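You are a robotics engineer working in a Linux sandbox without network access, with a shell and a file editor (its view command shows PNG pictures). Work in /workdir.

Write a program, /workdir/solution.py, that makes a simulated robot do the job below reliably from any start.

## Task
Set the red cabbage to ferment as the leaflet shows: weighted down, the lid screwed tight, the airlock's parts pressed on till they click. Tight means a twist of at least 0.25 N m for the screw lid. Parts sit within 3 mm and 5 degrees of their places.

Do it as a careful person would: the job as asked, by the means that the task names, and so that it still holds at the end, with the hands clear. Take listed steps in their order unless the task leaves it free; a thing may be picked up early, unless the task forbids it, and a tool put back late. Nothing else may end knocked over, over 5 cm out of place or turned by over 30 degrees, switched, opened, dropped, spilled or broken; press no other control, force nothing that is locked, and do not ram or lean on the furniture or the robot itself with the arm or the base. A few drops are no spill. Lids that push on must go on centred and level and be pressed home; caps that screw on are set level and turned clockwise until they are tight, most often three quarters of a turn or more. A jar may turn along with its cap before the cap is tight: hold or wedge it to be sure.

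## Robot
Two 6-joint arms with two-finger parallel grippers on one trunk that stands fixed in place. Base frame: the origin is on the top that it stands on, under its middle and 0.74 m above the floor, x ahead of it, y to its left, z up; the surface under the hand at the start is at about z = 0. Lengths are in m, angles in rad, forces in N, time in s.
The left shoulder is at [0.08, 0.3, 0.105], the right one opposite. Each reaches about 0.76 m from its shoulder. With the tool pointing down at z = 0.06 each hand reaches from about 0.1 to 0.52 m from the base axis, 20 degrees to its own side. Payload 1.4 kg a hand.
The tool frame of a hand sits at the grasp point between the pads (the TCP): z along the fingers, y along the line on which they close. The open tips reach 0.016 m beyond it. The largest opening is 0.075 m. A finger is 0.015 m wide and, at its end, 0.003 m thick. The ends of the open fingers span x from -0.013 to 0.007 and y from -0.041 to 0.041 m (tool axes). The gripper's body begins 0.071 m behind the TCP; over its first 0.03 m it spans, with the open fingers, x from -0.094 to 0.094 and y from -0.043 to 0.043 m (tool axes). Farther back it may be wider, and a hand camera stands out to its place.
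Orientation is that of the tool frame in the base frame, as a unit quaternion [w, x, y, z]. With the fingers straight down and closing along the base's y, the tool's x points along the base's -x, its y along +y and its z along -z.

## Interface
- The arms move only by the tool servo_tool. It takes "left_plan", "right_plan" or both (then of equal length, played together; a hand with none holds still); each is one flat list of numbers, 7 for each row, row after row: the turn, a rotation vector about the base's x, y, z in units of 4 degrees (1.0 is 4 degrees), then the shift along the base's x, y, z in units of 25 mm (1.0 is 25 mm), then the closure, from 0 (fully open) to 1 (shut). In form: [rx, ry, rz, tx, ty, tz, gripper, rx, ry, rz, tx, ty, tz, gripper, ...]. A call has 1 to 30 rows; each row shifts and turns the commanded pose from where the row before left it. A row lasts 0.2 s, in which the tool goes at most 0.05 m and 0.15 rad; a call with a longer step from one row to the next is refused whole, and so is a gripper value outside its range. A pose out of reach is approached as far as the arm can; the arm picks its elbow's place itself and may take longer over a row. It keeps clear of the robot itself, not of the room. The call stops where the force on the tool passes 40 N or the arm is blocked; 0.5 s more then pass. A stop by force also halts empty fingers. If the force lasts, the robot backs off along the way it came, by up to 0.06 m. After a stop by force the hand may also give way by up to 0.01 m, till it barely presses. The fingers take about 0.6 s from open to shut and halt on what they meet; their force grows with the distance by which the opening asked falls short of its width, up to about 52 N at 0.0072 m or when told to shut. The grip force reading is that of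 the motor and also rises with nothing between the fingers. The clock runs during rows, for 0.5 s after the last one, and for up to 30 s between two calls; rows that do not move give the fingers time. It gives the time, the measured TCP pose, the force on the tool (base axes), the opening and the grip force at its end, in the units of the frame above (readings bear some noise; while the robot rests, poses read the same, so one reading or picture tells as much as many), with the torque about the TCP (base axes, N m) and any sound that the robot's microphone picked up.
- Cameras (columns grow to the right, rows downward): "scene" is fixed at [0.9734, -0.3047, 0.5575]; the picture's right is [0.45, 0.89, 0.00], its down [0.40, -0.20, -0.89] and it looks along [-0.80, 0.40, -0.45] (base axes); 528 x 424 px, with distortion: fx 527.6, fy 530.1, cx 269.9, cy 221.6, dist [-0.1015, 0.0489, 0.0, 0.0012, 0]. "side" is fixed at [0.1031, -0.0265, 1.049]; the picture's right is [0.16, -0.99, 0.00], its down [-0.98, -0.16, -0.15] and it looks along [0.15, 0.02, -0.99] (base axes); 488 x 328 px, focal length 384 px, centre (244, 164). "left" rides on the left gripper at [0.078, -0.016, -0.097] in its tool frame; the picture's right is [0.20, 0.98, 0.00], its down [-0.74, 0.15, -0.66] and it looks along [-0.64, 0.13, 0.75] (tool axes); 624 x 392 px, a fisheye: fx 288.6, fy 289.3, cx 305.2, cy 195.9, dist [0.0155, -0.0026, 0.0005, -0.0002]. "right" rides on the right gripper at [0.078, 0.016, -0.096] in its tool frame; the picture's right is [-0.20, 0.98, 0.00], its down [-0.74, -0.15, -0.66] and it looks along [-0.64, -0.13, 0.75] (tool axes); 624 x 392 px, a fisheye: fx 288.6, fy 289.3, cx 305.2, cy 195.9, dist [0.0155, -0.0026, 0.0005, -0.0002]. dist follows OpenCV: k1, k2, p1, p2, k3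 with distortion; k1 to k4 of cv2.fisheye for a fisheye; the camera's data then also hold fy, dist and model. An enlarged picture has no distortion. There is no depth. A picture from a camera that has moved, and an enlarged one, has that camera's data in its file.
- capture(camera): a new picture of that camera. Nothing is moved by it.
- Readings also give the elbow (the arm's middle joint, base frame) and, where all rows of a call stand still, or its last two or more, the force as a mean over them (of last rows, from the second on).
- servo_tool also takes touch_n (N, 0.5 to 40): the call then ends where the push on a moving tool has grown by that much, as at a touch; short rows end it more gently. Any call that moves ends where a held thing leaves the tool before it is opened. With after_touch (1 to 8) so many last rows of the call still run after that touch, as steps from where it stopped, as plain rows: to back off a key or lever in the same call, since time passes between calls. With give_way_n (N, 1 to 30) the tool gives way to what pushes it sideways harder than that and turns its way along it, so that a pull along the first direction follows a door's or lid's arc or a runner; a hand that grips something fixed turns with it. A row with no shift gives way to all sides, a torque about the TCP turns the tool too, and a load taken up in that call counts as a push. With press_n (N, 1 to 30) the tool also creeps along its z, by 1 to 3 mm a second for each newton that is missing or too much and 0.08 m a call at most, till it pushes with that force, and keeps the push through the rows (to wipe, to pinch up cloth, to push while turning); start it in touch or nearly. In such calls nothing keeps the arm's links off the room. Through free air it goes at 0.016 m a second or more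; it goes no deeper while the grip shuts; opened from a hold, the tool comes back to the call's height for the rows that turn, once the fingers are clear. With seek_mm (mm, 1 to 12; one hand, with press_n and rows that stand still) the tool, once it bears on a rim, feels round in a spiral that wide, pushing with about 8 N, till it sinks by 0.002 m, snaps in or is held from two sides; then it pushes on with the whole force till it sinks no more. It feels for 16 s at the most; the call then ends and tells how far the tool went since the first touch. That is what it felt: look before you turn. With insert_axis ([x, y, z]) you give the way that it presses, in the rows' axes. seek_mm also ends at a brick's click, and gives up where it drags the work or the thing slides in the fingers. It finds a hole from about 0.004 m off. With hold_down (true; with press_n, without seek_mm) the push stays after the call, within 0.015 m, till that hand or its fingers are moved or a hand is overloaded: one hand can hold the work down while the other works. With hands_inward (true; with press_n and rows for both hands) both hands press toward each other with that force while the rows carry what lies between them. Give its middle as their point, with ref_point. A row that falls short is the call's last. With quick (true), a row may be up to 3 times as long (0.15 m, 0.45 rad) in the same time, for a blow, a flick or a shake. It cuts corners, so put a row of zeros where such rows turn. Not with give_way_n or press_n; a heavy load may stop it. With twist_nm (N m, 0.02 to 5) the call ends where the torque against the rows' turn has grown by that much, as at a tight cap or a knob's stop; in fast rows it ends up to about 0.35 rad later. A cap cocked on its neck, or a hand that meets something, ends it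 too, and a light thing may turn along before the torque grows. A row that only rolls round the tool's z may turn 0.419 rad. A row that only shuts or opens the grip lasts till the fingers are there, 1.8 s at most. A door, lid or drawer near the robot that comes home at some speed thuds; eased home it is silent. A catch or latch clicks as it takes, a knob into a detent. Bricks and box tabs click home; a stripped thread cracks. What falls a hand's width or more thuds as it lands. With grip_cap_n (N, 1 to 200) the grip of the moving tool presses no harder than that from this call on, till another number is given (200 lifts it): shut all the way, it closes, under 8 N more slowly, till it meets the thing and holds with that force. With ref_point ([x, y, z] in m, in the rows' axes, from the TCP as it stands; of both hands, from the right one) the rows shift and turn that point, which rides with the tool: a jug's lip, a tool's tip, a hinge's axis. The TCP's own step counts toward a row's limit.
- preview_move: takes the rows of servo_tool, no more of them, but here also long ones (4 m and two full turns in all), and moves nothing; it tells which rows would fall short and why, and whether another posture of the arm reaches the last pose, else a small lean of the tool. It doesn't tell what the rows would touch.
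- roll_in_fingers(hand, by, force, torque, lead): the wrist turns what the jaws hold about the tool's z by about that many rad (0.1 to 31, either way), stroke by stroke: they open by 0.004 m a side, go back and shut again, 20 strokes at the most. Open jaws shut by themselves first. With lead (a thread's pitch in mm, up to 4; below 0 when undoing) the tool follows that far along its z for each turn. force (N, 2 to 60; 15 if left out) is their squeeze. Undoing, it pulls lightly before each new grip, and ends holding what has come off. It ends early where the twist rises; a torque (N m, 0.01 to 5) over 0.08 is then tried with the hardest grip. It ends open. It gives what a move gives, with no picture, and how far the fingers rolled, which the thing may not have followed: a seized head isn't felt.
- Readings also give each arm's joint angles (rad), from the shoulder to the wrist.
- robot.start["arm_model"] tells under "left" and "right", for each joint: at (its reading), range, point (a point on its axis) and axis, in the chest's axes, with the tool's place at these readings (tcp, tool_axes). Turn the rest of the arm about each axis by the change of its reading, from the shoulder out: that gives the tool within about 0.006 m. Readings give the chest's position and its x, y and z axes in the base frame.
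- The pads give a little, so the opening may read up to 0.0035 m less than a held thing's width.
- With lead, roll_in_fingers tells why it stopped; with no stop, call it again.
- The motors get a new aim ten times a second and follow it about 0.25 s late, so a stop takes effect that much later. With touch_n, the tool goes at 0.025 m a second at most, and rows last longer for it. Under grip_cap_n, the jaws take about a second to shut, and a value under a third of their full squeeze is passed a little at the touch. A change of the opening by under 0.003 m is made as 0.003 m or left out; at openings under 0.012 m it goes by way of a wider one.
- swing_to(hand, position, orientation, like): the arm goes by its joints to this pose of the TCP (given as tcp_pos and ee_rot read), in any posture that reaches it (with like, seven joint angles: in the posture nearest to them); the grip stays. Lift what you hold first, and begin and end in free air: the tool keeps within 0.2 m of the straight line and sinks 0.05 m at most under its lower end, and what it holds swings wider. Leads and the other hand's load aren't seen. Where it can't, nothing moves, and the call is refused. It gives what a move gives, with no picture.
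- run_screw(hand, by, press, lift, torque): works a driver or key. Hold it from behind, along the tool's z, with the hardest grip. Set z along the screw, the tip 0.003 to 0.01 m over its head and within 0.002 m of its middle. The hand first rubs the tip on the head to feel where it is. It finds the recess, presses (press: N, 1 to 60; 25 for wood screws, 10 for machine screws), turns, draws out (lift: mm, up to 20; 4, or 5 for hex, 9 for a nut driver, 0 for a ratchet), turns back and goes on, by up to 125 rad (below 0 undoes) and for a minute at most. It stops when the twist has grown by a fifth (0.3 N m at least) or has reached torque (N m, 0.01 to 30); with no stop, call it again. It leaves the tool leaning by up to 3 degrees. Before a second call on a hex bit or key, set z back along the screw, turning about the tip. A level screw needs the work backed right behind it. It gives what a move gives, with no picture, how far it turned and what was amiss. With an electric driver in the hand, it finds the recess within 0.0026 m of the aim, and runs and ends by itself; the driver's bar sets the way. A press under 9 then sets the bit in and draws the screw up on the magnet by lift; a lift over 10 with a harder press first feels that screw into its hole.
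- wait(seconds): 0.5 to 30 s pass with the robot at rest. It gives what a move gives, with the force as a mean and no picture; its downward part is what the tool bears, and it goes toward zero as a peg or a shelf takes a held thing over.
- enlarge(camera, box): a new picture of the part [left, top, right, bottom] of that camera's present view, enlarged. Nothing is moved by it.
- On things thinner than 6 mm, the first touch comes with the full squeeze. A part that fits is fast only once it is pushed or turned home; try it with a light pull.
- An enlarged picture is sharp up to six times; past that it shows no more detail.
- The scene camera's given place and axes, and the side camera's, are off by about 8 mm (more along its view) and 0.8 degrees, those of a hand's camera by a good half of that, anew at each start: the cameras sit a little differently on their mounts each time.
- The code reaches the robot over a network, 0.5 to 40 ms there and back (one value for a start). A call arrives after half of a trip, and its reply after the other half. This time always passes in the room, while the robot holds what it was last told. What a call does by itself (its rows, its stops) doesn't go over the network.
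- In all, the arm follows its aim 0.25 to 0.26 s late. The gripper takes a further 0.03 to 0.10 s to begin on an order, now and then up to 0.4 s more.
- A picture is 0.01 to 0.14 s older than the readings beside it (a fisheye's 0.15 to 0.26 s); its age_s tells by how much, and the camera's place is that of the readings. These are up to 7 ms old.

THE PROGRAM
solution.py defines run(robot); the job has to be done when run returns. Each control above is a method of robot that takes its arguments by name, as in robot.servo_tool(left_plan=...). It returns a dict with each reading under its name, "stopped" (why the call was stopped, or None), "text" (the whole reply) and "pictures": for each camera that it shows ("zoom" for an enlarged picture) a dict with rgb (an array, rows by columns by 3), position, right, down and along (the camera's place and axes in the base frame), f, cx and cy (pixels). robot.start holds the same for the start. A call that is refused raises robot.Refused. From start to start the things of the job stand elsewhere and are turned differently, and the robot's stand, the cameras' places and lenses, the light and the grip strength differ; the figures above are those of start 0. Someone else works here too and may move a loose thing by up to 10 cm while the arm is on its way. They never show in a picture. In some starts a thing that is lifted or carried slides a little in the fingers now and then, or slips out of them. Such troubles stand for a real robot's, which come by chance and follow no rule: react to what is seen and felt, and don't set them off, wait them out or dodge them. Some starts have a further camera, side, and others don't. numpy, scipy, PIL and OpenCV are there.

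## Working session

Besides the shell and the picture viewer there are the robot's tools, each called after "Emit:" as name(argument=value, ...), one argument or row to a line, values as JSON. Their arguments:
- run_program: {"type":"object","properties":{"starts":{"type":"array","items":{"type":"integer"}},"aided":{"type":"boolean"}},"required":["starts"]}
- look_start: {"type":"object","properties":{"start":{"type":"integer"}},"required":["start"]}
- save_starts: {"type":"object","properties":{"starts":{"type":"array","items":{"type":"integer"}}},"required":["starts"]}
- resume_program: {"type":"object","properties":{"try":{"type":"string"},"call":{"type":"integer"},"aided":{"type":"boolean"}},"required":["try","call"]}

Start 0 reads:
clock: 0.0
left_tcp_pos: [0.3991, 0.2968, 0.1209]
left_ee_rot: [0.004, -0.004, 1.0, -0.004]
left_wrist_force: [-0.6, -0.1, -0.4]
left_torque: [-0.03, -0.01, 0.02]
left_width: 0.0751
left_finger_force: 0.0
left_joint angles: [0.003, 0.429, 0.0, 1.318, 1.389, 1.562, 0.012]
left_elbow: [0.1902, 0.2988, 0.3451]
right_tcp_pos: [0.3991, -0.2969, 0.1308]
right_ee_rot: [0.003, 0.004, 1.0, 0.004]
right_wrist_force: [-0.4, -0.3, 0.3]
right_torque: [-0.01, -0.01, -0.02]
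right_width: 0.0751
right_finger_force: 0.0
right_joint angles: [0.003, 0.433, 0.0, 1.272, 1.431, 1.564, 0.014]
right_elbow: [0.1911, -0.299, 0.345]
chest position: [-0.0001, -0.0001, 0.105]
chest axes: [[1.0, 0.0, 0.0], [0.0, 1.0, 0.0], [0.0, 0.0, 1.0]]
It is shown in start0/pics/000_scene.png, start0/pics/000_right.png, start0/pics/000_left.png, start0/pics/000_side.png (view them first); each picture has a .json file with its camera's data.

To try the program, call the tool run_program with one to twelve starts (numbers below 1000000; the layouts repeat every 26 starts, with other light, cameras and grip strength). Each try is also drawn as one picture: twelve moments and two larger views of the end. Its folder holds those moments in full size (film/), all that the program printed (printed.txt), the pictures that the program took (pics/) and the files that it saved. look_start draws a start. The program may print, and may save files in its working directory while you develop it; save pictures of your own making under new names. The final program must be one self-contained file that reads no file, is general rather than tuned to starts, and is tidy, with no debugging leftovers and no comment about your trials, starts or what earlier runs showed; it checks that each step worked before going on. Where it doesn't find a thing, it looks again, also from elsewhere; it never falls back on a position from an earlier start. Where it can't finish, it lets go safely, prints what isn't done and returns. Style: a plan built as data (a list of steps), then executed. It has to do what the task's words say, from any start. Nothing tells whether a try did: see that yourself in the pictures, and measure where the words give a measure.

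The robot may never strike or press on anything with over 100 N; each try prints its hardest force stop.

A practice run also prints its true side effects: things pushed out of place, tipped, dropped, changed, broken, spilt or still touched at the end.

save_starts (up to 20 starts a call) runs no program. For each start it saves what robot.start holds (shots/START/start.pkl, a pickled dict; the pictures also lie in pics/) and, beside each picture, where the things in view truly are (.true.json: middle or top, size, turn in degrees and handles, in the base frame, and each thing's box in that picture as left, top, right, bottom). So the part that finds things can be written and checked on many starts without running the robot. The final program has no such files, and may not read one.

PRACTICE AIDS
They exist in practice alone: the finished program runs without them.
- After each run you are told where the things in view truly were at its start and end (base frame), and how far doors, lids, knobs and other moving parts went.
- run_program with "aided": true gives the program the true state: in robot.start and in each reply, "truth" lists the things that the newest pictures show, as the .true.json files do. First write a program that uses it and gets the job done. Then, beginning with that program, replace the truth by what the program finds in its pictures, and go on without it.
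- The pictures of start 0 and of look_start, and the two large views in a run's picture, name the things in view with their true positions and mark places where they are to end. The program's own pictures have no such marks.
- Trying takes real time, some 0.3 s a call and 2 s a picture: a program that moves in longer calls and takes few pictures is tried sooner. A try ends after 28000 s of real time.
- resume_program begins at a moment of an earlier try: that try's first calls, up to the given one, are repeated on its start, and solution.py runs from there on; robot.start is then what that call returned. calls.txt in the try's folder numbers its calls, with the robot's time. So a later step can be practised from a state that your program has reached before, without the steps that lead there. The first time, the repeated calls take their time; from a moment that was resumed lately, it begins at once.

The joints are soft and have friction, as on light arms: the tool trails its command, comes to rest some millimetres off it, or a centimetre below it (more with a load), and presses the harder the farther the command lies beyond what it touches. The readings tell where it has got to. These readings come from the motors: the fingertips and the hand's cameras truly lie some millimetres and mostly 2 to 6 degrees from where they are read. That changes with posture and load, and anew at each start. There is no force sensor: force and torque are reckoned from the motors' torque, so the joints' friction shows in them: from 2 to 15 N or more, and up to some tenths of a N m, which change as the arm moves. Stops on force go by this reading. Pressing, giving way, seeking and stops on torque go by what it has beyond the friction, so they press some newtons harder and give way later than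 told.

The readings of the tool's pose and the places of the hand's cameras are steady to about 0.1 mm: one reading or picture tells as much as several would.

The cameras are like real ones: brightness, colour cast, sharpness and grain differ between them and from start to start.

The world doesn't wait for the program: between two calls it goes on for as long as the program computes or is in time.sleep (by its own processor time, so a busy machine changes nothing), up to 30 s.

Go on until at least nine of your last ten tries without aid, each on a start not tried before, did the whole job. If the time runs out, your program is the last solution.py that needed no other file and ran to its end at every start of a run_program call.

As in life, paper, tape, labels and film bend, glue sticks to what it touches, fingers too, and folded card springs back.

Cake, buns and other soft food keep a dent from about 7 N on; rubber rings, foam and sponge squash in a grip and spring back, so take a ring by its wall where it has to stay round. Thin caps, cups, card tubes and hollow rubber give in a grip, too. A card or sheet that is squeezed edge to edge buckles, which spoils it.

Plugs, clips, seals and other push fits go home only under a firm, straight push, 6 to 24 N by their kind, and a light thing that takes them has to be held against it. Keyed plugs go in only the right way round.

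```bash
cd /workdir; ls -laR . | head -50; for f in start0/pics/*.json; do echo $f; cat $f; echo; done; nproc; free -g; python3 -V
```

```text
.:
total 16
drwxr-xr-x  4 agent agent 4096 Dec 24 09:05 .
drwxr-xr-x 22 root  root  4096 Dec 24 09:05 ..
drwxr-xr-x  2 agent agent 4096 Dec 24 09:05 pics
drwxr-xr-x  3 agent agent 4096 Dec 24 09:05 start0

./pics:
total 8
drwxr-xr-x 2 agent agent 4096 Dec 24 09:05 .
drwxr-xr-x 4 agent agent 4096 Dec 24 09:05 ..

./start0:
total 12
drwxr-xr-x 3 agent agent 4096 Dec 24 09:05 .
drwxr-xr-x 4 agent agent 4096 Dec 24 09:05 ..
drwxr-xr-x 2 agent agent 4096 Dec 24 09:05 pics

./start0/pics:
total 1324
drwxr-xr-x 2 agent agent   4096 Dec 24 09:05 .
drwxr-xr-x 3 agent agent   4096 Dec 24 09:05 ..
-rw-r--r-- 1 agent agent    274 Jan  1  1970 000_left.json
-rw-r--r-- 1 agent agent 307606 Jan  1  1970 000_left.png
-rw-r--r-- 1 agent agent    276 Jan  1  1970 000_right.json
-rw-r--r-- 1 agent agent 395362 Jan  1  1970 000_right.png
-rw-r--r-- 1 agent agent    273 Jan  1  1970 000_scene.json
-rw-r--r-- 1 agent agent 331139 Jan  1  1970 000_scene.png
-rw-r--r-- 1 agent agent    198 Jan  1  1970 000_side.json
-rw-r--r-- 1 agent agent 290716 Jan  1  1970 000_side.png
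start0/pics/000_left.json
{"position": [0.3205, 0.281, 0.2173], "right": [-0.2129, 0.977, -0.0101], "down": [0.7329, 0.1666, 0.6596], "along": [0.6461, 0.1331, -0.7515], "f": 288.6, "cx": 305.2, "cy": 195.9, "fy": 289.3, "dist": [0.0155, -0.0026, 0.0005, -0.0002], "model": "fisheye", "age_s": 0.221}
start0/pics/000_right.json
{"position": [0.3203, -0.281, 0.2273], "right": [0.2103, 0.9776, 0.0087], "down": [0.7336, -0.1637, 0.6596], "along": [0.6463, -0.1324, -0.7516], "f": 288.6, "cx": 305.2, "cy": 195.9, "fy": 289.3, "dist": [0.0155, -0.0026, 0.0005, -0.0002], "model": "fisheye", "age_s": 0.209}
start0/pics/000_scene.json
{"position": [0.9734, -0.3047, 0.5575], "right": [0.4533, 0.8913, 0.0], "down": [0.4015, -0.2042, -0.8928], "along": [-0.7958, 0.4047, -0.4505], "f": 527.6, "cx": 269.9, "cy": 221.6, "fy": 530.1, "dist": [-0.1015, 0.0489, 0.0, 0.0012, 0], "model": "radial", "age_s": 0.065}
start0/pics/000_side.json
{"position": [0.1031, -0.0265, 1.049], "right": [0.1592, -0.9873, 0.0], "down": [-0.9764, -0.1574, -0.1476], "along": [0.1457, 0.0235, -0.9891], "f": 384.2, "cx": 244.0, "cy": 164.0, "age_s": 0.103}
2
               total        used        free      shared  buff/cache   available
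Mem:               3           0           3           0           0           3
Swap:              0           0           0
Python 3.13.15
```

View /workdir/start0/pics/000_scene.png

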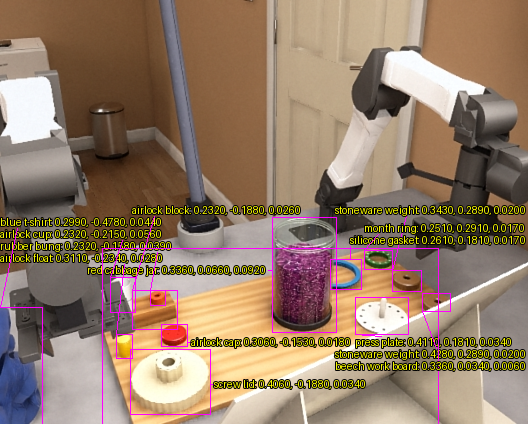

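View /workdir/start0/pics/000_right.png

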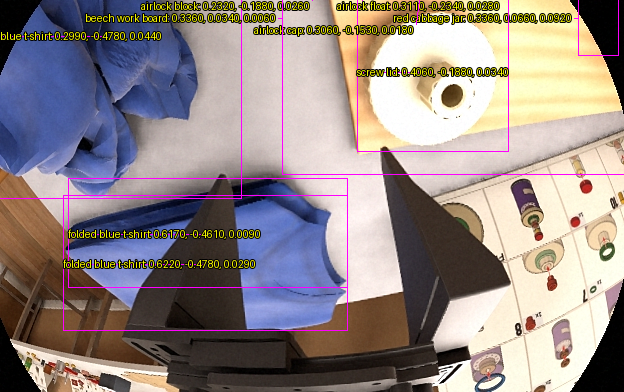

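View /workdir/start0/pics/000_left.png

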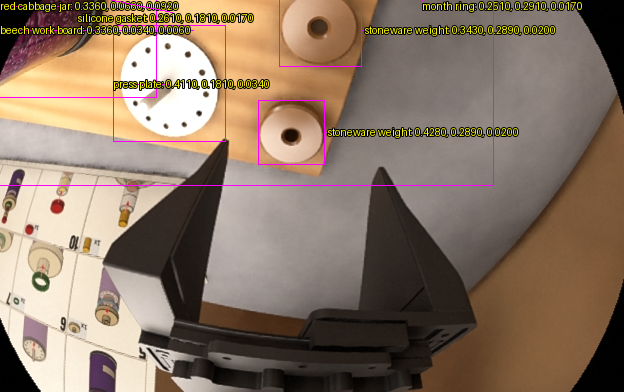

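View /workdir/start0/pics/000_side.png

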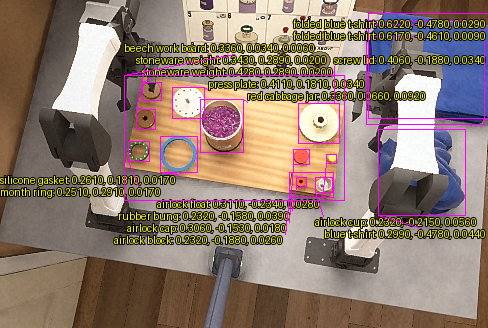

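Emit:
save_starts(
  starts=[0,1,2,3,4,5,6,7,8,9,10,11,12,13,14,15,16,17,18,19],
)

```text
shots/0: start.pkl, pics/000_scene.true.json, pics/000_right.true.json, pics/000_left.true.json, pics/000_side.true.json
shots/1: start.pkl, pics/000_scene.true.json, pics/000_right.true.json, pics/000_left.true.json, pics/000_side.true.json
shots/2: start.pkl, pics/000_scene.true.json, pics/000_right.true.json, pics/000_left.true.json, pics/000_side.true.json
shots/3: start.pkl, pics/000_scene.true.json, pics/000_right.true.json, pics/000_left.true.json, pics/000_side.true.json
shots/4: start.pkl, pics/000_scene.true.json, pics/000_right.true.json, pics/000_left.true.json, pics/000_side.true.json
shots/5: start.pkl, pics/000_scene.true.json, pics/000_right.true.json, pics/000_left.true.json, pics/000_side.true.json
shots/6: start.pkl, pics/000_scene.true.json, pics/000_right.true.json, pics/000_left.true.json, pics/000_side.true.json
shots/7: start.pkl, pics/000_scene.true.json, pics/000_right.true.json, pics/000_left.true.json, pics/000_side.true.json
shots/8: start.pkl, pics/000_scene.true.json, pics/000_right.true.json, pics/000_left.true.json, pics/000_side.true.json
shots/9: start.pkl, pics/000_scene.true.json, pics/000_right.true.json, pics/000_left.true.json, pics/000_side.true.json
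shots/10: start.pkl, pics/000_scene.true.json, pics/000_right.true.json, pics/000_left.true.json, pics/000_side.true.json
shots/11: start.pkl, pics/000_scene.true.json, pics/000_right.true.json, pics/000_left.true.json, pics/000_side.true.json
shots/12: start.pkl, pics/000_scene.true.json, pics/000_right.true.json, pics/000_left.true.json, pics/000_side.true.json
shots/13: start.pkl, pics/000_scene.true.json, pics/000_right.true.json, pics/000_left.true.json, pics/000_side.true.json
shots/14: start.pkl, pics/000_scene.true.json, pics/000_right.true.json, pics/000_left.true.json, pics/000_side.true.json
shots/15: start.pkl, pics/000_scene.true.json, pics/000_right.true.json, pics/000_left.true.json, pics/000_side.true.json
shots/16: start.pkl, pics/000_scene.true.json, pics/000_right.true.json, pics/000_left.true.json, pics/000_side.true.json
shots/17: start.pkl, pics/000_scene.true.json, pics/000_right.true.json, pics/000_left.true.json, pics/000_side.true.json
shots/18: start.pkl, pics/000_scene.true.json, pics/000_right.true.json, pics/000_left.true.json, pics/000_side.true.json
shots/19: start.pkl, pics/000_scene.true.json, pics/000_right.true.json, pics/000_left.true.json, pics/000_side.true.json
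```

```bash
cd /workdir; ls -R shots/0; cat shots/0/pics/*scene.true.json; pip list 2>/dev/null
```

```text
shots/0:
pics
start.pkl

shots/0/pics:
000_left.json
000_left.png
000_left.true.json
000_right.json
000_right.png
000_right.true.json
000_scene.json
000_scene.png
000_scene.true.json
000_side.json
000_side.png
000_side.true.json
{"time_s": 0.0, "things": [{"name": "red cabbage jar", "centre": [0.336, 0.066, 0.092], "size": [0.104, 0.104, 0.16], "yaw": -90.0, "tilt": 0, "foot_top_z": [0.012, 0.172], "box": [272, 217, 336, 332]}, {"name": "press plate", "centre": [0.411, 0.181, 0.034], "size": [0.089, 0.089, 0.043], "yaw": -90.0, "tilt": 0, "foot_top_z": [0.012, 0.055], "box": [355, 297, 408, 334]}, {"name": "stoneware weight", "centre": [0.428, 0.289, 0.02], "size": [0.052, 0.052, 0.015], "yaw": -90.0, "tilt": 0, "foot_top_z": [0.012, 0.027], "box": [422, 293, 450, 311]}, {"name": "stoneware weight", "centre": [0.343, 0.289, 0.02], "size": [0.052, 0.052, 0.015], "yaw": -90.0, "tilt": 0, "foot_top_z": [0.012, 0.027], "box": [392, 270, 421, 291]}, {"name": "silicone gasket", "centre": [0.261, 0.181, 0.017], "size": [0.099, 0.099, 0.01], "yaw": -90.0, "tilt": 0, "foot_top_z": [0.012, 0.022], "box": [330, 259, 361, 289]}, {"name": "month ring", "centre": [0.251, 0.291, 0.017], "size": [0.056, 0.056, 0.01], "yaw": -90.0, "tilt": 0, "foot_top_z": [0.012, 0.022], "box": [364, 250, 392, 269]}, {"name": "airlock float", "centre": [0.311, -0.234, 0.028], "size": [0.021, 0.021, 0.031], "yaw": -90.0, "tilt": 0, "foot_top_z": [0.012, 0.043], "box": [116, 334, 132, 358]}, {"name": "screw lid", "centre": [0.406, -0.188, 0.034], "size": [0.111, 0.111, 0.044], "yaw": -90.0, "tilt": 0, "foot_top_z": [0.012, 0.056], "box": [130, 349, 210, 414]}, {"name": "rubber bung", "centre": [0.232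, -0.158, 0.039], "size": [0.026, 0.026, 0.026], "yaw": -90.0, "tilt": 0, "foot_top_z": [0.026, 0.052], "box": [150, 290, 165, 305]}, {"name": "airlock cup", "centre": [0.232, -0.215, 0.056], "size": [0.034, 0.034, 0.073], "yaw": -90.0, "tilt": 0, "foot_top_z": [0.019, 0.092], "box": [110, 277, 135, 312]}, {"name": "airlock cap", "centre": [0.306, -0.153, 0.018], "size": [0.041, 0.041, 0.012], "yaw": -90.0, "tilt": 0, "foot_top_z": [0.012, 0.024], "box": [161, 324, 187, 346]}, {"name": "blue t-shirt", "centre": [0.299, -0.478, 0.044], "corners": [[0.228, -0.569, 0.003], [0.447, -0.543, 0.007], [0.4, -0.394, 0.002], [0.224, -0.415, 0.061]], "top_z": 0.144, "own_corners": [[0.308, -0.572, 0.003], [0.281, -0.468, 0.002], [0.428, -0.559, 0.012], [0.24, -0.547, 0.001]], "lies_open": 0.12, "neck": [0.332, -0.368, 0.005], "box": [-8, 307, 42, 432]}, {"name": "airlock block", "centre": [0.232, -0.188, 0.026], "size": [0.11, 0.048, 0.028], "yaw": -90.0, "tilt": 0, "foot_top_z": [0.012, 0.04], "box": [132, 290, 177, 329]}, {"name": "beech work board", "centre": [0.336, 0.034, 0.006], "size": [0.58, 0.27, 0.012], "yaw": -90.0, "tilt": 0, "foot_top_z": [0.0, 0.012], "box": [102, 248, 438, 437]}, {"name": "folded blue t-shirt", "centre": [0.617, -0.461, 0.009], "size": [0.286, 0.372, 0.02], "yaw": -1.0, "tilt": 0, "foot_top_z": [-0.004, 0.022]}, {"name": "folded blue t-shirt", "centre": [0.622, -0.478, 0.029], "size": [0.286, 0.372, 0.02], "yaw": 1.0, "tilt": 0, "foot_top_z": [0.02, 0.039]}]}
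```

Emit:
save_starts(
  starts=[20,21,22,23,24,25,26,27,28,29,30,31,32,33,34,35,36,37,38,39],
)

```text
shots/20: start.pkl, pics/000_scene.true.json, pics/000_right.true.json, pics/000_left.true.json, pics/000_side.true.json
shots/21: start.pkl, pics/000_scene.true.json, pics/000_right.true.json, pics/000_left.true.json, pics/000_side.true.json
shots/22: start.pkl, pics/000_scene.true.json, pics/000_right.true.json, pics/000_left.true.json, pics/000_side.true.json
shots/23: start.pkl, pics/000_scene.true.json, pics/000_right.true.json, pics/000_left.true.json, pics/000_side.true.json
shots/24: start.pkl, pics/000_scene.true.json, pics/000_right.true.json, pics/000_left.true.json, pics/000_side.true.json
shots/25: start.pkl, pics/000_scene.true.json, pics/000_right.true.json, pics/000_left.true.json, pics/000_side.true.json
shots/26: start.pkl, pics/000_scene.true.json, pics/000_right.true.json, pics/000_left.true.json, pics/000_side.true.json
shots/27: start.pkl, pics/000_scene.true.json, pics/000_right.true.json, pics/000_left.true.json, pics/000_side.true.json
shots/28: start.pkl, pics/000_scene.true.json, pics/000_right.true.json, pics/000_left.true.json, pics/000_side.true.json
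shots/29: start.pkl, pics/000_scene.true.json, pics/000_right.true.json, pics/000_left.true.json, pics/000_side.true.json
shots/30: start.pkl, pics/000_scene.true.json, pics/000_right.true.json, pics/000_left.true.json, pics/000_side.true.json
shots/31: start.pkl, pics/000_scene.true.json, pics/000_right.true.json, pics/000_left.true.json, pics/000_side.true.json
shots/32: start.pkl, pics/000_scene.true.json, pics/000_right.true.json, pics/000_left.true.json, pics/000_side.true.json
shots/33: start.pkl, pics/000_scene.true.json, pics/000_right.true.json, pics/000_left.true.json, pics/000_side.true.json
shots/34: start.pkl, pics/000_scene.true.json, pics/000_right.true.json, pics/000_left.true.json, pics/000_side.true.json
shots/35: start.pkl, pics/000_scene.true.json, pics/000_right.true.json, pics/000_left.true.json, pics/000_side.true.json
shots/36: start.pkl, pics/000_scene.true.json, pics/000_right.true.json, pics/000_left.true.json, pics/000_side.true.json
shots/37: start.pkl, pics/000_scene.true.json, pics/000_right.true.json, pics/000_left.true.json, pics/000_side.true.json
shots/38: start.pkl, pics/000_scene.true.json, pics/000_right.true.json, pics/000_left.true.json, pics/000_side.true.json
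shots/39: start.pkl, pics/000_scene.true.json, pics/000_right.true.json, pics/000_left.true.json, pics/000_side.true.json
```

```bash
cd /workdir; cat > tr.py <<'E'
import json,glob,pickle,numpy as np
def truth(s):
    d={}
    for f in sorted(glob.glob(f'/workdir/shots/{s}/pics/*.true.json')):
        for t in json.load(open(f))['things']:
            d[(t['name'],tuple(t['centre']))]=t
    return list(d.values())
def start(s): return pickle.load(open(f'/workdir/shots/{s}/start.pkl','rb'))
E
python3 -c "
from tr import *
s=start(0)
for k,v in s.items():
    if k!='pictures': print(k,v)
for k,v in s['pictures'].items(): print(k,{a:(b if a!='rgb' else b.shape) for a,b in v.items()})
import cv2,scipy;print(cv2.__version__,scipy.__version__,np.__version__)
for s in range(20):
    print(s, list(start(s)['pictures']))
    for t in sorted(truth(s),key=lambda t:t['name']): print('   ',t['name'],t['centre'],t.get('size'),t.get('yaw'),t.get('tilt'))
" | head -250; which gcc g++ cc; python3 -c "import torch"; python3 -c "import sklearn"; python3 -c "import matplotlib"
```

```text
stopped None
text clock: 0.0
left_tcp_pos: [0.3991, 0.2968, 0.1209]
left_ee_rot: [0.004, -0.004, 1.0, -0.004]
left_wrist_force: [-0.6, -0.1, -0.4]
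left_torque: [-0.03, -0.01, 0.02]
left_width: 0.0751
left_finger_force: 0.0
left_joint angles: [0.003, 0.429, 0.0, 1.318, 1.389, 1.562, 0.012]
left_elbow: [0.1902, 0.2988, 0.3451]
right_tcp_pos: [0.3991, -0.2969, 0.1308]
right_ee_rot: [0.003, 0.004, 1.0, 0.004]
right_wrist_force: [-0.4, -0.3, 0.3]
right_torque: [-0.01, -0.01, -0.02]
right_width: 0.0751
right_finger_force: 0.0
right_joint angles: [0.003, 0.433, 0.0, 1.272, 1.431, 1.564, 0.014]
right_elbow: [0.1911, -0.299, 0.345]
chest position: [-0.0001, -0.0001, 0.105]
chest axes: [[1.0, 0.0, 0.0], [0.0, 1.0, 0.0], [0.0, 0.0, 1.0]]
clock 0.0
left_tcp_pos [0.3991, 0.2968, 0.1209]
left_ee_rot [0.004, -0.004, 1.0, -0.004]
left_wrist_force [-0.6, -0.1, -0.4]
left_torque [-0.03, -0.01, 0.02]
left_width 0.0751
left_finger_force 0.0
left_joint angles [0.003, 0.429, 0.0, 1.318, 1.389, 1.562, 0.012]
left_elbow [0.1902, 0.2988, 0.3451]
right_tcp_pos [0.3991, -0.2969, 0.1308]
right_ee_rot [0.003, 0.004, 1.0, 0.004]
right_wrist_force [-0.4, -0.3, 0.3]
right_torque [-0.01, -0.01, -0.02]
right_width 0.0751
right_finger_force 0.0
right_joint angles [0.003, 0.433, 0.0, 1.272, 1.431, 1.564, 0.014]
right_elbow [0.1911, -0.299, 0.345]
chest position [-0.0001, -0.0001, 0.105]
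chest axes [[1.0, 0.0, 0.0], [0.0, 1.0, 0.0], [0.0, 0.0, 1.0]]
arm_model {'left': {'at': [0.00384, 0.42865, 0.0, 1.31755, 1.38911, 1.56172, 0.01222], 'range': [[-2.58309, 3.01942], [-1.53589, 2.05949], [0.0, 0.0], [0.03491, 3.05433], [-1.53589, 1.53589], [0.03491, 3.10669], [-2.05949, 2.05949]], 'point': [[0.06, 0.3, -0.0409], [0.08, 0.2999, 0.0], [0.08, 0.2999, 0.0], [0.1897, 0.2995, 0.2402], [0.4414, 0.2985, 0.2565], [0.4814, 0.2984, 0.1828], [0.4421, 0.2982, 0.1472]], 'axis': [[0.0, 0.0, -1.0], [0.0039, 1.0, 0.0], [0.0, 0.0, 0.0], [0.0039, 1.0, 0.0], [0.0039, 1.0, 0.0], [1.0, -0.0039, 0.0064], [-0.0063, 0.0091, 0.9999]], 'slides': [False, False, False, False, False, False, False], 'tcp': [0.399, 0.2966, 0.0159], 'tool_axes': [[-0.9999, -0.0083, -0.0063], [-0.0083, 0.9999, -0.0092], [0.0063, -0.0091, -0.9999]]}, 'right': {'at': [0.00367, 0.43302, 0.0, 1.27217, 1.4303, 1.56347, 0.01326], 'range': [[-2.58309, 3.01942], [-1.53589, 2.05949], [0.0, 0.0], [0.03491, 3.05433], [-1.53589, 1.53589], [0.03491, 3.10669], [-2.05949, 2.05949]], 'point': [[0.06, -0.3, -0.0409], [0.08, -0.2999, 0.0], [0.08, -0.2999, 0.0], [0.1908, -0.2995, 0.2397], [0.4416, -0.2986, 0.2663], [0.4816, -0.2984, 0.1926], [0.4423, -0.2983, 0.157]], 'axis': [[0.0, 0.0, 1.0], [-0.0037, 1.0, 0.0], [0.0, 0.0, 0.0], [-0.0037, 1.0, 0.0], [-0.0037, 1.0, 0.0], [-1.0, -0.0037, -0.0061], [0.0061, 0.0074, -1.0]], 'slides': [False, False, False, False, False, False, False], 'tcp': [0.3991, -0.2969, 0.0258], 'tool_axes': [[-0.9999, 0.0096, -0.006], [0.0095, 0.9999, 0.0075], [0.0061, 0.0074, -1.0]]}}
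scene {'position': array([ 0.9734, -0.3047,  0.5575]), 'right': array([0.4533, 0.8913, 0.    ]), 'down': array([ 0.4015, -0.2042, -0.8928]), 'along': array([-0.7958,  0.4047, -0.4505]), 'f': 527.6, 'cx': 269.9, 'cy': 221.6, 'fy': 530.1, 'dist': array([-0.1015,  0.0489,  0.    ,  0.0012,  0.    ]), 'model': 'radial', 'age_s': 0.065, 'rgb': (424, 528, 3)}
right {'position': array([ 0.3203, -0.281 ,  0.2273]), 'right': array([0.2103, 0.9776, 0.0087]), 'down': array([ 0.7336, -0.1637,  0.6596]), 'along': array([ 0.6463, -0.1324, -0.7516]), 'f': 288.6, 'cx': 305.2, 'cy': 195.9, 'fy': 289.3, 'dist': array([ 0.0155, -0.0026,  0.0005, -0.0002]), 'model': 'fisheye', 'age_s': 0.209, 'rgb': (392, 624, 3)}
left {'position': array([0.3205, 0.281 , 0.2173]), 'right': array([-0.2129,  0.977 , -0.0101]), 'down': array([0.7329, 0.1666, 0.6596]), 'along': array([ 0.6461,  0.1331, -0.7515]), 'f': 288.6, 'cx': 305.2, 'cy': 195.9, 'fy': 289.3, 'dist': array([ 0.0155, -0.0026,  0.0005, -0.0002]), 'model': 'fisheye', 'age_s': 0.221, 'rgb': (392, 624, 3)}
side {'position': array([ 0.1031, -0.0265,  1.049 ]), 'right': array([ 0.1592, -0.9873,  0.    ]), 'down': array([-0.9764, -0.1574, -0.1476]), 'along': array([ 0.1457,  0.0235, -0.9891]), 'f': 384.2, 'cx': 244.0, 'cy': 164.0, 'age_s': 0.103, 'rgb': (328, 488, 3)}
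4.12.0 1.16.1 2.3.5
0 ['scene', 'right', 'left', 'side']
    airlock block [0.232, -0.188, 0.026] [0.11, 0.048, 0.028] -90.0 0
    airlock cap [0.306, -0.153, 0.018] [0.041, 0.041, 0.012] -90.0 0
    airlock cup [0.232, -0.215, 0.056] [0.034, 0.034, 0.073] -90.0 0
    airlock float [0.311, -0.234, 0.028] [0.021, 0.021, 0.031] -90.0 0
    beech work board [0.336, 0.034, 0.006] [0.58, 0.27, 0.012] -90.0 0
    blue t-shirt [0.299, -0.478, 0.044] None None None
    folded blue t-shirt [0.617, -0.461, 0.009] [0.286, 0.372, 0.02] -1.0 0
    folded blue t-shirt [0.622, -0.478, 0.029] [0.286, 0.372, 0.02] 1.0 0
    month ring [0.251, 0.291, 0.017] [0.056, 0.056, 0.01] -90.0 0
    press plate [0.411, 0.181, 0.034] [0.089, 0.089, 0.043] -90.0 0
    red cabbage jar [0.336, 0.066, 0.092] [0.104, 0.104, 0.16] -90.0 0
    rubber bung [0.232, -0.158, 0.039] [0.026, 0.026, 0.026] -90.0 0
    screw lid [0.406, -0.188, 0.034] [0.111, 0.111, 0.044] -90.0 0
    silicone gasket [0.261, 0.181, 0.017] [0.099, 0.099, 0.01] -90.0 0
    stoneware weight [0.428, 0.289, 0.02] [0.052, 0.052, 0.015] -90.0 0
    stoneware weight [0.343, 0.289, 0.02] [0.052, 0.052, 0.015] -90.0 0
1 ['scene', 'right', 'left', 'side']
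    airlock block [0.251, -0.179, 0.026] [0.11, 0.048, 0.028] -87.0 0
    airlock cap [0.323, -0.141, 0.018] [0.041, 0.041, 0.012] -87.0 0
    airlock cup [0.252, -0.206, 0.056] [0.034, 0.034, 0.073] -87.0 0
    airlock float [0.332, -0.221, 0.028] [0.021, 0.021, 0.031] -87.0 0
    beech work board [0.345, 0.047, 0.006] [0.58, 0.27, 0.012] -87.0 0
    blue t-shirt [0.299, -0.478, 0.044] None None None
    folded blue t-shirt [0.617, -0.461, 0.009] [0.286, 0.372, 0.02] -1.0 0
    folded blue t-shirt [0.622, -0.478, 0.029] [0.286, 0.372, 0.02] 1.0 0
    month ring [0.248, 0.3, 0.017] [0.056, 0.056, 0.01] -87.0 0
    press plate [0.413, 0.198, 0.034] [0.089, 0.089, 0.043] -87.0 0
    red cabbage jar [0.343, 0.079, 0.092] [0.104, 0.104, 0.16] -87.0 0
    rubber bung [0.249, -0.149, 0.039] [0.026, 0.026, 0.026] -87.0 0
    screw lid [0.424, -0.171, 0.034] [0.111, 0.111, 0.044] -87.0 0
    silicone gasket [0.263, 0.191, 0.017] [0.099, 0.099, 0.01] -87.0 0
    stoneware weight [0.425, 0.306, 0.02] [0.052, 0.052, 0.015] -87.0 0
    stoneware weight [0.34, 0.302, 0.02] [0.052, 0.052, 0.015] -87.0 0
2 ['scene', 'right', 'left', 'side']
    airlock block [0.259, -0.184, 0.026] [0.11, 0.048, 0.028] -90.0 0
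    airlock cap [0.333, -0.149, 0.018] [0.041, 0.041, 0.012] -90.0 0
    airlock cup [0.259, -0.211, 0.056] [0.034, 0.034, 0.073] -90.0 0
    airlock float [0.338, -0.23, 0.028] [0.021, 0.021, 0.031] -90.0 0
    beech work board [0.362, 0.038, 0.006] [0.58, 0.27, 0.012] -90.0 0
    blue t-shirt [0.299, -0.478, 0.044] None None None
    folded blue t-shirt [0.617, -0.461, 0.009] [0.286, 0.372, 0.02] -1.0 0
    folded blue t-shirt [0.622, -0.478, 0.029] [0.286, 0.372, 0.02] 1.0 0
    month ring [0.276, 0.295, 0.017] [0.056, 0.056, 0.01] -90.0 0
    press plate [0.437, 0.186, 0.034] [0.089, 0.089, 0.043] -90.0 0
    red cabbage jar [0.362, 0.07, 0.092] [0.104, 0.104, 0.16] -90.0 0
    rubber bung [0.259, -0.154, 0.039] [0.026, 0.026, 0.026] -90.0 0
    screw lid [0.433, -0.183, 0.034] [0.111, 0.111, 0.044] -90.0 0
    silicone gasket [0.287, 0.185, 0.017] [0.099, 0.099, 0.01] -90.0 0
    stoneware weight [0.453, 0.294, 0.02] [0.052, 0.052, 0.015] -90.0 0
    stoneware weight [0.368, 0.293, 0.02] [0.052, 0.052, 0.015] -90.0 0
3 ['scene', 'right', 'left', 'side']
    airlock block [0.156, -0.208, 0.026] [0.11, 0.048, 0.028] -89.0 0
    airlock cap [0.23, -0.172, 0.018] [0.041, 0.041, 0.012] -89.0 0
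    airlock cup [0.157, -0.235, 0.056] [0.034, 0.034, 0.073] -89.0 0
    airlock float [0.236, -0.253, 0.028] [0.021, 0.021, 0.031] -89.0 0
    blue t-shirt [0.249, -0.528, 0.044] None None None
    cabbage leaflet [0.553, 0.035, 0.133] [0.42, 0.193, 0.265] -99.0 0
    folded blue t-shirt [0.567, -0.511, 0.009] [0.286, 0.372, 0.02] -1.0 0
    folded blue t-shirt [0.572, -0.528, 0.029] [0.286, 0.372, 0.02] 1.0 0
    month ring [0.17, 0.271, 0.017] [0.056, 0.056, 0.01] -89.0 0
    press plate [0.331, 0.163, 0.034] [0.089, 0.089, 0.043] -89.0 0
    red cabbage jar [0.257, 0.047, 0.092] [0.104, 0.104, 0.16] -89.0 0
    rubber bung [0.156, -0.178, 0.039] [0.026, 0.026, 0.026] -89.0 0
    screw lid [0.33, -0.206, 0.034] [0.111, 0.111, 0.044] -89.0 0
    silicone gasket [0.181, 0.161, 0.017] [0.099, 0.099, 0.01] -89.0 0
    stoneware weight [0.347, 0.271, 0.02] [0.052, 0.052, 0.015] -89.0 0
    stoneware weight [0.262, 0.27, 0.02] [0.052, 0.052, 0.015] -89.0 0
4 ['scene', 'right', 'left', 'side']
    airlock block [0.253, -0.171, 0.026] [0.11, 0.048, 0.028] -87.0 0
    airlock cap [0.325, -0.132, 0.018] [0.041, 0.041, 0.012] -87.0 0
    airlock cup [0.254, -0.198, 0.056] [0.034, 0.034, 0.073] -87.0 0
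    airlock float [0.334, -0.213, 0.028] [0.021, 0.021, 0.031] -87.0 0
    beech work board [0.345, 0.056, 0.006] [0.58, 0.27, 0.012] -87.0 0
    blue t-shirt [0.299, -0.478, 0.044] None None None
    folded blue t-shirt [0.617, -0.461, 0.009] [0.286, 0.372, 0.02] -1.0 0
    folded blue t-shirt [0.622, -0.478, 0.029] [0.286, 0.372, 0.02] 1.0 0
    month ring [0.246, 0.308, 0.017] [0.056, 0.056, 0.01] -87.0 0
    press plate [0.412, 0.207, 0.034] [0.089, 0.089, 0.043] -87.0 0
    red cabbage jar [0.343, 0.088, 0.092] [0.104, 0.104, 0.16] -87.0 0
    rubber bung [0.251, -0.141, 0.039] [0.026, 0.026, 0.026] -87.0 0
    screw lid [0.427, -0.162, 0.034] [0.111, 0.111, 0.044] -87.0 0
    silicone gasket [0.262, 0.199, 0.017] [0.099, 0.099, 0.01] -87.0 0
    stoneware weight [0.423, 0.316, 0.02] [0.052, 0.052, 0.015] -87.0 0
    stoneware weight [0.338, 0.311, 0.02] [0.052, 0.052, 0.015] -87.0 0
5 ['scene', 'right', 'left', 'side']
    airlock block [0.223, -0.196, 0.026] [0.11, 0.048, 0.028] -90.0 0
    airlock cap [0.298, -0.161, 0.018] [0.041, 0.041, 0.012] -90.0 0
    airlock cup [0.223, -0.223, 0.056] [0.034, 0.034, 0.073] -90.0 0
    airlock float [0.302, -0.242, 0.028] [0.021, 0.021, 0.031] -90.0 0
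    beech work board [0.328, 0.026, 0.006] [0.58, 0.27, 0.012] -90.0 0
    blue t-shirt [0.299, -0.528, 0.044] None None None
    folded blue t-shirt [0.617, -0.511, 0.009] [0.286, 0.372, 0.02] -1.0 0
    folded blue t-shirt [0.622, -0.528, 0.029] [0.286, 0.372, 0.02] 1.0 0
    month ring [0.245, 0.283, 0.017] [0.056, 0.056, 0.01] -90.0 0
    press plate [0.404, 0.173, 0.034] [0.089, 0.089, 0.043] -90.0 0
    red cabbage jar [0.329, 0.058, 0.092] [0.104, 0.104, 0.16] -90.0 0
    rubber bung [0.224, -0.166, 0.039] [0.026, 0.026, 0.026] -90.0 0
    screw lid [0.397, -0.196, 0.034] [0.111, 0.111, 0.044] -90.0 0
    silicone gasket [0.254, 0.173, 0.017] [0.099, 0.099, 0.01] -90.0 0
    stoneware weight [0.422, 0.281, 0.02] [0.052, 0.052, 0.015] -90.0 0
    stoneware weight [0.337, 0.281, 0.02] [0.052, 0.052, 0.015] -90.0 0
6 ['scene', 'right', 'left', 'side']
    airlock block [0.233, -0.178, 0.026] [0.11, 0.048, 0.028] -89.0 0
    airlock cap [0.307, -0.142, 0.018] [0.041, 0.041, 0.012] -89.0 0
    airlock cup [0.234, -0.205, 0.056] [0.034, 0.034, 0.073] -89.0 0
    airlock float [0.313, -0.223, 0.028] [0.021, 0.021, 0.031] -89.0 0
    beech work board [0.334, 0.046, 0.006] [0.58, 0.27, 0.012] -89.0 0
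    blue t-shirt [0.299, -0.478, 0.044] None None None
    folded blue t-shirt [0.617, -0.461, 0.009] [0.286, 0.372, 0.02] -1.0 0
    folded blue t-shirt [0.622, -0.478, 0.029] [0.286, 0.372, 0.02] 1.0 0
    month ring [0.245, 0.301, 0.017] [0.056, 0.056, 0.01] -89.0 0
    press plate [0.407, 0.194, 0.034] [0.089, 0.089, 0.043] -89.0 0
    red cabbage jar [0.334, 0.078, 0.092] [0.104, 0.104, 0.16] -89.0 0
    rubber bung [0.233, -0.148, 0.039] [0.026, 0.026, 0.026] -89.0 0
    screw lid [0.407, -0.175, 0.034] [0.111, 0.111, 0.044] -89.0 0
    silicone gasket [0.257, 0.192, 0.017] [0.099, 0.099, 0.01] -89.0 0
    stoneware weight [0.422, 0.302, 0.02] [0.052, 0.052, 0.015] -89.0 0
    stoneware weight [0.337, 0.301, 0.02] [0.052, 0.052, 0.015] -89.0 0
7 ['scene', 'right', 'left', 'side']
    airlock block [0.214, -0.205, 0.026] [0.11, 0.048, 0.028] -88.0 0
    airlock cap [0.287, -0.167, 0.018] [0.041, 0.041, 0.012] -88.0 0
    airlock cup [0.215, -0.232, 0.056] [0.034, 0.034, 0.073] -88.0 0
    airlock float [0.295, -0.247, 0.028] [0.021, 0.021, 0.031] -88.0 0
    beech work board [0.309, 0.021, 0.006] [0.58, 0.27, 0.012] -88.0 0
    blue t-shirt [0.299, -0.528, 0.044] None None None
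    folded blue t-shirt [0.617, -0.511, 0.009] [0.286, 0.372, 0.02] -1.0 0
    folded blue t-shirt [0.622, -0.528, 0.029] [0.286, 0.372, 0.02] 1.0 0
    month ring [0.214, 0.275, 0.017] [0.056, 0.056, 0.01] -88.0 0
    press plate [0.378, 0.171, 0.034] [0.089, 0.089, 0.043] -88.0 0
    red cabbage jar [0.308, 0.053, 0.092] [0.104, 0.104, 0.16] -88.0 0
    rubber bung [0.213, -0.175, 0.039] [0.026, 0.026, 0.026] -88.0 0
    screw lid [0.388, -0.198, 0.034] [0.111, 0.111, 0.044] -88.0 0
    silicone gasket [0.228, 0.165, 0.017] [0.099, 0.099, 0.01] -88.0 0
    stoneware weight [0.391, 0.28, 0.02] [0.052, 0.052, 0.015] -88.0 0
    stoneware weight [0.306, 0.276, 0.02] [0.052, 0.052, 0.015] -88.0 0
8 ['scene', 'right', 'left', 'side']
    airlock block [0.167, -0.196, 0.026] [0.11, 0.048, 0.028] -92.0 0
    airlock cap [0.242, -0.164, 0.018] [0.041, 0.041, 0.012] -92.0 0
    airlock cup [0.166, -0.223, 0.056] [0.034, 0.034, 0.073] -92.0 0
    airlock float [0.244, -0.245, 0.028] [0.021, 0.021, 0.031] -92.0 0
    blue t-shirt [0.249, -0.528, 0.044] None None None
    cabbage leaflet [0.553, 0.032, 0.133] [0.42, 0.193, 0.265] -87.0 0
    folded blue t-shirt [0.567, -0.511, 0.009] [0.286, 0.372, 0.02] -1.0 0
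    folded blue t-shirt [0.572, -0.528, 0.029] [0.286, 0.372, 0.02] 1.0 0
    month ring [0.204, 0.282, 0.017] [0.056, 0.056, 0.01] -92.0 0
    press plate [0.36, 0.166, 0.034] [0.089, 0.089, 0.043] -92.0 0
    red cabbage jar [0.28, 0.054, 0.092] [0.104, 0.104, 0.16] -92.0 0
    rubber bung [0.168, -0.166, 0.039] [0.026, 0.026, 0.026] -92.0 0
    screw lid [0.341, -0.202, 0.034] [0.111, 0.111, 0.044] -92.0 0
    silicone gasket [0.21, 0.172, 0.017] [0.099, 0.099, 0.01] -92.0 0
    stoneware weight [0.381, 0.274, 0.02] [0.052, 0.052, 0.015] -92.0 0
    stoneware weight [0.296, 0.277, 0.02] [0.052, 0.052, 0.015] -92.0 0
9 ['scene', 'right', 'left', 'side']
    airlock block [0.251, -0.199, 0.026] [0.11, 0.048, 0.028] -87.0 0
    airlock cap [0.324, -0.161, 0.018] [0.041, 0.041, 0.012] -87.0 0
    airlock cup [0.252, -0.226, 0.056] [0.034, 0.034, 0.073] -87.0 0
    airlock float [0.332, -0.242, 0.028] [0.021, 0.021, 0.031] -87.0 0
    beech work board [0.345, 0.027, 0.006] [0.58, 0.27, 0.012] -87.0 0
    blue t-shirt [0.299, -0.528, 0.044] None None None
    folded blue t-shirt [0.617, -0.511, 0.009] [0.286, 0.372, 0.02] -1.0 0
    folded blue t-shirt [0.622, -0.528, 0.029] [0.286, 0.372, 0.02] 1.0 0
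    month ring [0.248, 0.28, 0.017] [0.056, 0.056, 0.01] -87.0 0
    press plate [0.413, 0.177, 0.034] [0.089, 0.089, 0.043] -87.0 0
    red cabbage jar [0.344, 0.059, 0.092] [0.104, 0.104, 0.16] -87.0 0
    rubber bung [0.25, -0.17, 0.039] [0.026, 0.026, 0.026] -87.0 0
    screw lid [0.425, -0.192, 0.034] [0.111, 0.111, 0.044] -87.0 0
    silicone gasket [0.263, 0.17, 0.017] [0.099, 0.099, 0.01] -87.0 0
    stoneware weight [0.425, 0.286, 0.02] [0.052, 0.052, 0.015] -87.0 0
    stoneware weight [0.34, 0.282, 0.02] [0.052, 0.052, 0.015] -87.0 0
10 ['scene', 'right', 'left', 'side']
    airlock block [0.195, -0.192, 0.026] [0.11, 0.048, 0.028] -91.0 0
    airlock cap [0.27, -0.157, 0.018] [0.041, 0.041, 0.012] -91.0 0
    airlock cup [0.195, -0.219, 0.056] [0.034, 0.034, 0.073] -91.0 0
    airlock float [0.274, -0.238, 0.028] [0.021, 0.021, 0.031] -91.0 0
    beech work board [0.302, 0.029, 0.006] [0.58, 0.27, 0.012] -91.0 0
    blue t-shirt [0.299, -0.478, 0.044] None None None
    folded blue t-shirt [0.617, -0.461, 0.009] [0.286, 0.372, 0.02] -1.0 0
    folded blue t-shirt [0.622, -0.478, 0.029] [0.286, 0.372, 0.02] 1.0 0
    month ring [0.22, 0.287, 0.017] [0.056, 0.056, 0.01] -91.0 0
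    press plate [0.378, 0.175, 0.034] [0.089, 0.089, 0.043] -91.0 0
    red cabbage jar [0.302, 0.061, 0.092] [0.104, 0.104, 0.16] -91.0 0
    rubber bung [0.195, -0.162, 0.039] [0.026, 0.026, 0.026] -91.0 0
    screw lid [0.369, -0.194, 0.034] [0.111, 0.111, 0.044] -91.0 0
    silicone gasket [0.228, 0.177, 0.017] [0.099, 0.099, 0.01] -91.0 0
    stoneware weight [0.397, 0.283, 0.02] [0.052, 0.052, 0.015] -91.0 0
    stoneware weight [0.312, 0.284, 0.02] [0.052, 0.052, 0.015] -91.0 0
11 ['scene', 'right', 'left', 'side']
    airlock block [0.198, -0.171, 0.026] [0.11, 0.048, 0.028] -91.0 0
    airlock cap [0.273, -0.138, 0.018] [0.041, 0.041, 0.012] -91.0 0
    airlock cup [0.198, -0.198, 0.056] [0.034, 0.034, 0.073] -91.0 0
    airlock float [0.277, -0.219, 0.028] [0.021, 0.021, 0.031] -91.0 0
    beech work board [0.306, 0.049, 0.006] [0.58, 0.27, 0.012] -91.0 0
    blue t-shirt [0.299, -0.478, 0.044] None None None
    cabbage leaflet [0.584, 0.097, 0.133] [0.42, 0.193, 0.265] -90.0 0
    folded blue t-shirt [0.617, -0.461, 0.009] [0.286, 0.372, 0.02] -1.0 0
    month ring [0.224, 0.307, 0.017] [0.056, 0.056, 0.01] -91.0 0
    press plate [0.383, 0.195, 0.034] [0.089, 0.089, 0.043] -91.0 0
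    red cabbage jar [0.306, 0.081, 0.092] [0.104, 0.104, 0.16] -91.0 0
    rubber bung [0.199, -0.141, 0.039] [0.026, 0.026, 0.026] -91.0 0
    screw lid [0.372, -0.174, 0.034] [0.111, 0.111, 0.044] -91.0 0
    silicone gasket [0.233, 0.197, 0.017] [0.099, 0.099, 0.01] -91.0 0
    stoneware weight [0.401, 0.303, 0.02] [0.052, 0.052, 0.015] -91.0 0
    stoneware weight [0.316, 0.304, 0.02] [0.052, 0.052, 0.015] -91.0 0
12 ['scene', 'right', 'left', 'side']Exception ignored on flushing sys.stdout:
BrokenPipeError: [Errno 32] Broken pipe
which: no gcc in (/usr/local/sbin:/usr/local/bin:/usr/sbin:/usr/bin:/sbin:/bin)
which: no g++ in (/usr/local/sbin:/usr/local/bin:/usr/sbin:/usr/bin:/sbin:/bin)
which: no cc in (/usr/local/sbin:/usr/local/bin:/usr/sbin:/usr/bin:/sbin:/bin)
Traceback (most recent call last):
  File "<string>", line 1, in <module>
    import torch
ModuleNotFoundError: No module named 'torch'
Traceback (most recent call last):
  File "<string>", line 1, in <module>
    import sklearn
ModuleNotFoundError: No module named 'sklearn'
Traceback (most recent call last):
  File "<string>", line 1, in <module>
    import matplotlib
ModuleNotFoundError: No module named 'matplotlib'
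```

```bash
cd /workdir; python3 -c "
from tr import *
import cv2
np.set_printoptions(precision=3,suppress=True,linewidth=200)
names=['press plate','stoneware weight','silicone gasket','month ring','screw lid','rubber bung','airlock cup','airlock float','airlock cap']
for s in range(40):
    T=truth(s); S=start(s)
    j=[t for t in T if t['name']=='red cabbage jar'][0]
    a=np.radians(j['yaw']+90); R=np.array([[np.cos(a),np.sin(a)],[-np.sin(a),np.cos(a)]])
    o=[]
    for n in names[:1]+names[4:5]:
        for t in T:
            if t['name']==n: o.append(R@(np.array(t['centre'][:2])-j['centre'][:2]))
    lf=[(t['centre'],t['yaw']) for t in T if 'leaflet' in t['name']]
    print(s,len(S['pictures']),j['centre'],j['yaw'],np.array(o).ravel(),lf,S['pictures']['scene']['position'], set(t['name'] for t in T)-set(names)-{'red cabbage jar','airlock block','beech work board','blue t-shirt','folded blue t-shirt','cabbage leaflet'})
ims=[start(s)['pictures']['scene']['rgb'] for s in range(12)]
ims=[cv2.resize(i,(528,424)) for i in ims]
M=np.vstack([np.hstack(ims[i*4:i*4+4]) for i in range(3)])
cv2.imwrite('pics/m.png',M[:,:,::-1])
"
```

```text
0 4 [0.336, 0.066, 0.092] -90.0 [ 0.075  0.115  0.07  -0.254] [] [ 0.973 -0.305  0.557] set()
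1 4 [0.343, 0.079, 0.092] -87.0 [ 0.076  0.115  0.068 -0.254] [] [-0.072  0.001  1.009] set()
2 4 [0.362, 0.07, 0.092] -90.0 [ 0.075  0.116  0.071 -0.253] [] [-0.575 -1.339  0.491] set()
3 4 [0.257, 0.047, 0.092] -89.0 [ 0.076  0.115  0.069 -0.254] [([0.553, 0.035, 0.133], -99.0)] [ 0.902 -0.272  0.553] set()
4 4 [0.343, 0.088, 0.092] -87.0 [ 0.075  0.115  0.071 -0.254] [] [ 0.329 -1.159  0.436] set()
5 4 [0.329, 0.058, 0.092] -90.0 [ 0.075  0.115  0.068 -0.254] [] [ 0.179 -0.811  0.407] set()
6 4 [0.334, 0.078, 0.092] -89.0 [ 0.075  0.115  0.069 -0.254] [] [-0.081 -0.007  0.628] set()
7 4 [0.308, 0.053, 0.092] -88.0 [ 0.074  0.115  0.071 -0.254] [] [ 0.979 -0.234  0.544] set()
8 4 [0.28, 0.054, 0.092] -92.0 [ 0.076  0.115  0.07  -0.254] [([0.553, 0.032, 0.133], -87.0)] [ 0.248 -0.823  0.41 ] set()
9 4 [0.344, 0.059, 0.092] -87.0 [ 0.075  0.114  0.068 -0.255] [] [0.942 0.456 0.47 ] set()
10 4 [0.302, 0.061, 0.092] -91.0 [ 0.074  0.115  0.071 -0.254] [] [ 0.178 -0.809  0.476] set()
11 4 [0.306, 0.081, 0.092] -91.0 [ 0.075  0.115  0.07  -0.254] [([0.584, 0.097, 0.133], -90.0)] [ 0.184 -0.822  0.398] set()
12 4 [0.27, 0.05, 0.092] -86.0 [ 0.075  0.114  0.068 -0.254] [([0.579, -0.069, 0.133], -88.0)] [ 0.34  -1.158  0.428] set()
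13 4 [0.332, 0.086, 0.092] -85.0 [ 0.075  0.115  0.071 -0.254] [] [ 0.364 -0.799  0.395] set()
14 4 [0.31, 0.049, 0.092] -91.0 [ 0.074  0.116  0.071 -0.253] [] [0.028 0.058 1.048] set()
15 4 [0.282, 0.052, 0.092] -88.0 [ 0.074  0.115  0.071 -0.254] [([0.595, -0.073, 0.133], -89.0)] [ 0.483 -1.062  0.681] set()
16 4 [0.299, 0.079, 0.092] -87.0 [ 0.075  0.114  0.068 -0.254] [] [ 0.187 -1.14   0.496] set()
17 4 [0.294, 0.076, 0.092] -87.0 [ 0.075  0.115  0.07  -0.254] [([0.599, 0.104, 0.133], -93.0)] [ 0.427 -0.787  0.401] set()
18 4 [0.368, 0.057, 0.092] -89.0 [ 0.076  0.115  0.07  -0.254] [([0.63, -0.049, 0.133], -87.0)] [ 0.129 -0.823  0.34 ] set()
19 4 [0.294, 0.079, 0.092] -90.0 [ 0.074  0.115  0.071 -0.254] [] [ 0.955 -0.25   0.55 ] set()
20 4 [0.329, 0.078, 0.092] -85.0 [ 0.074  0.116  0.07  -0.253] [] [ 0.97  -0.316  0.55 ] set()
21 4 [0.323, 0.048, 0.092] -94.0 [ 0.075  0.115  0.07  -0.254] [([0.62, 0.042, 0.133], -81.0)] [ 0.251 -1.157  0.484] set()
22 4 [0.279, 0.082, 0.092] -88.0 [ 0.076  0.114  0.069 -0.255] [] [-0.085  0.006  0.623] set()
23 4 [0.318, 0.068, 0.092] -87.0 [ 0.076  0.114  0.069 -0.254] [([0.589, 0.073, 0.133], -89.0)] [ 0.955 -0.28   0.565] set()
24 4 [0.306, 0.068, 0.092] -89.0 [ 0.075  0.116  0.072 -0.253] [] [ 0.378 -1.115  0.598] set()
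25 4 [0.311, 0.057, 0.092] -90.0 [ 0.076  0.115  0.07  -0.254] [] [ 0.349 -0.8    0.375] set()
26 4 [0.336, 0.066, 0.092] -90.0 [ 0.075  0.115  0.07  -0.254] [] [ 0.238 -0.803  0.444] set()
27 4 [0.343, 0.079, 0.092] -87.0 [ 0.076  0.115  0.068 -0.254] [] [ 0.996 -0.254  0.56 ] set()
28 4 [0.362, 0.07, 0.092] -90.0 [ 0.075  0.116  0.071 -0.253] [] [ 0.08  -1.479  0.803] set()
29 4 [0.257, 0.047, 0.092] -89.0 [ 0.076  0.115  0.069 -0.254] [([0.553, 0.035, 0.133], -99.0)] [ 0.422 -0.782  0.344] set()
30 4 [0.343, 0.088, 0.092] -87.0 [ 0.075  0.115  0.071 -0.254] [] [ 0.202 -1.481  0.771] set()
31 4 [0.329, 0.058, 0.092] -90.0 [ 0.075  0.115  0.068 -0.254] [] [ 0.364 -0.774  0.518] set()
32 4 [0.334, 0.078, 0.092] -89.0 [ 0.075  0.115  0.069 -0.254] [] [ 0.388 -1.12   0.602] set()
33 4 [0.308, 0.053, 0.092] -88.0 [ 0.074  0.115  0.071 -0.254] [] [ 1.168 -1.173  0.746] set()
34 4 [0.28, 0.054, 0.092] -92.0 [ 0.076  0.115  0.07  -0.254] [([0.553, 0.032, 0.133], -87.0)] [ 0.131 -0.834  0.352] set()
35 4 [0.344, 0.059, 0.092] -87.0 [ 0.075  0.114  0.068 -0.255] [] [-0.579 -1.281  0.604] set()
36 4 [0.302, 0.061, 0.092] -91.0 [ 0.074  0.115  0.071 -0.254] [] [ 0.195 -0.792  0.524] set()
37 4 [0.306, 0.081, 0.092] -91.0 [ 0.075  0.115  0.07  -0.254] [([0.584, 0.097, 0.133], -90.0)] [ 0.328 -0.795  0.473] set()
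38 4 [0.27, 0.05, 0.092] -86.0 [ 0.075  0.114  0.068 -0.254] [([0.579, -0.069, 0.133], -88.0)] [-0.087 -0.001  0.621] set()
39 4 [0.332, 0.086, 0.092] -85.0 [ 0.075  0.115  0.071 -0.254] [] [ 0.363 -0.783  0.461] set()
```

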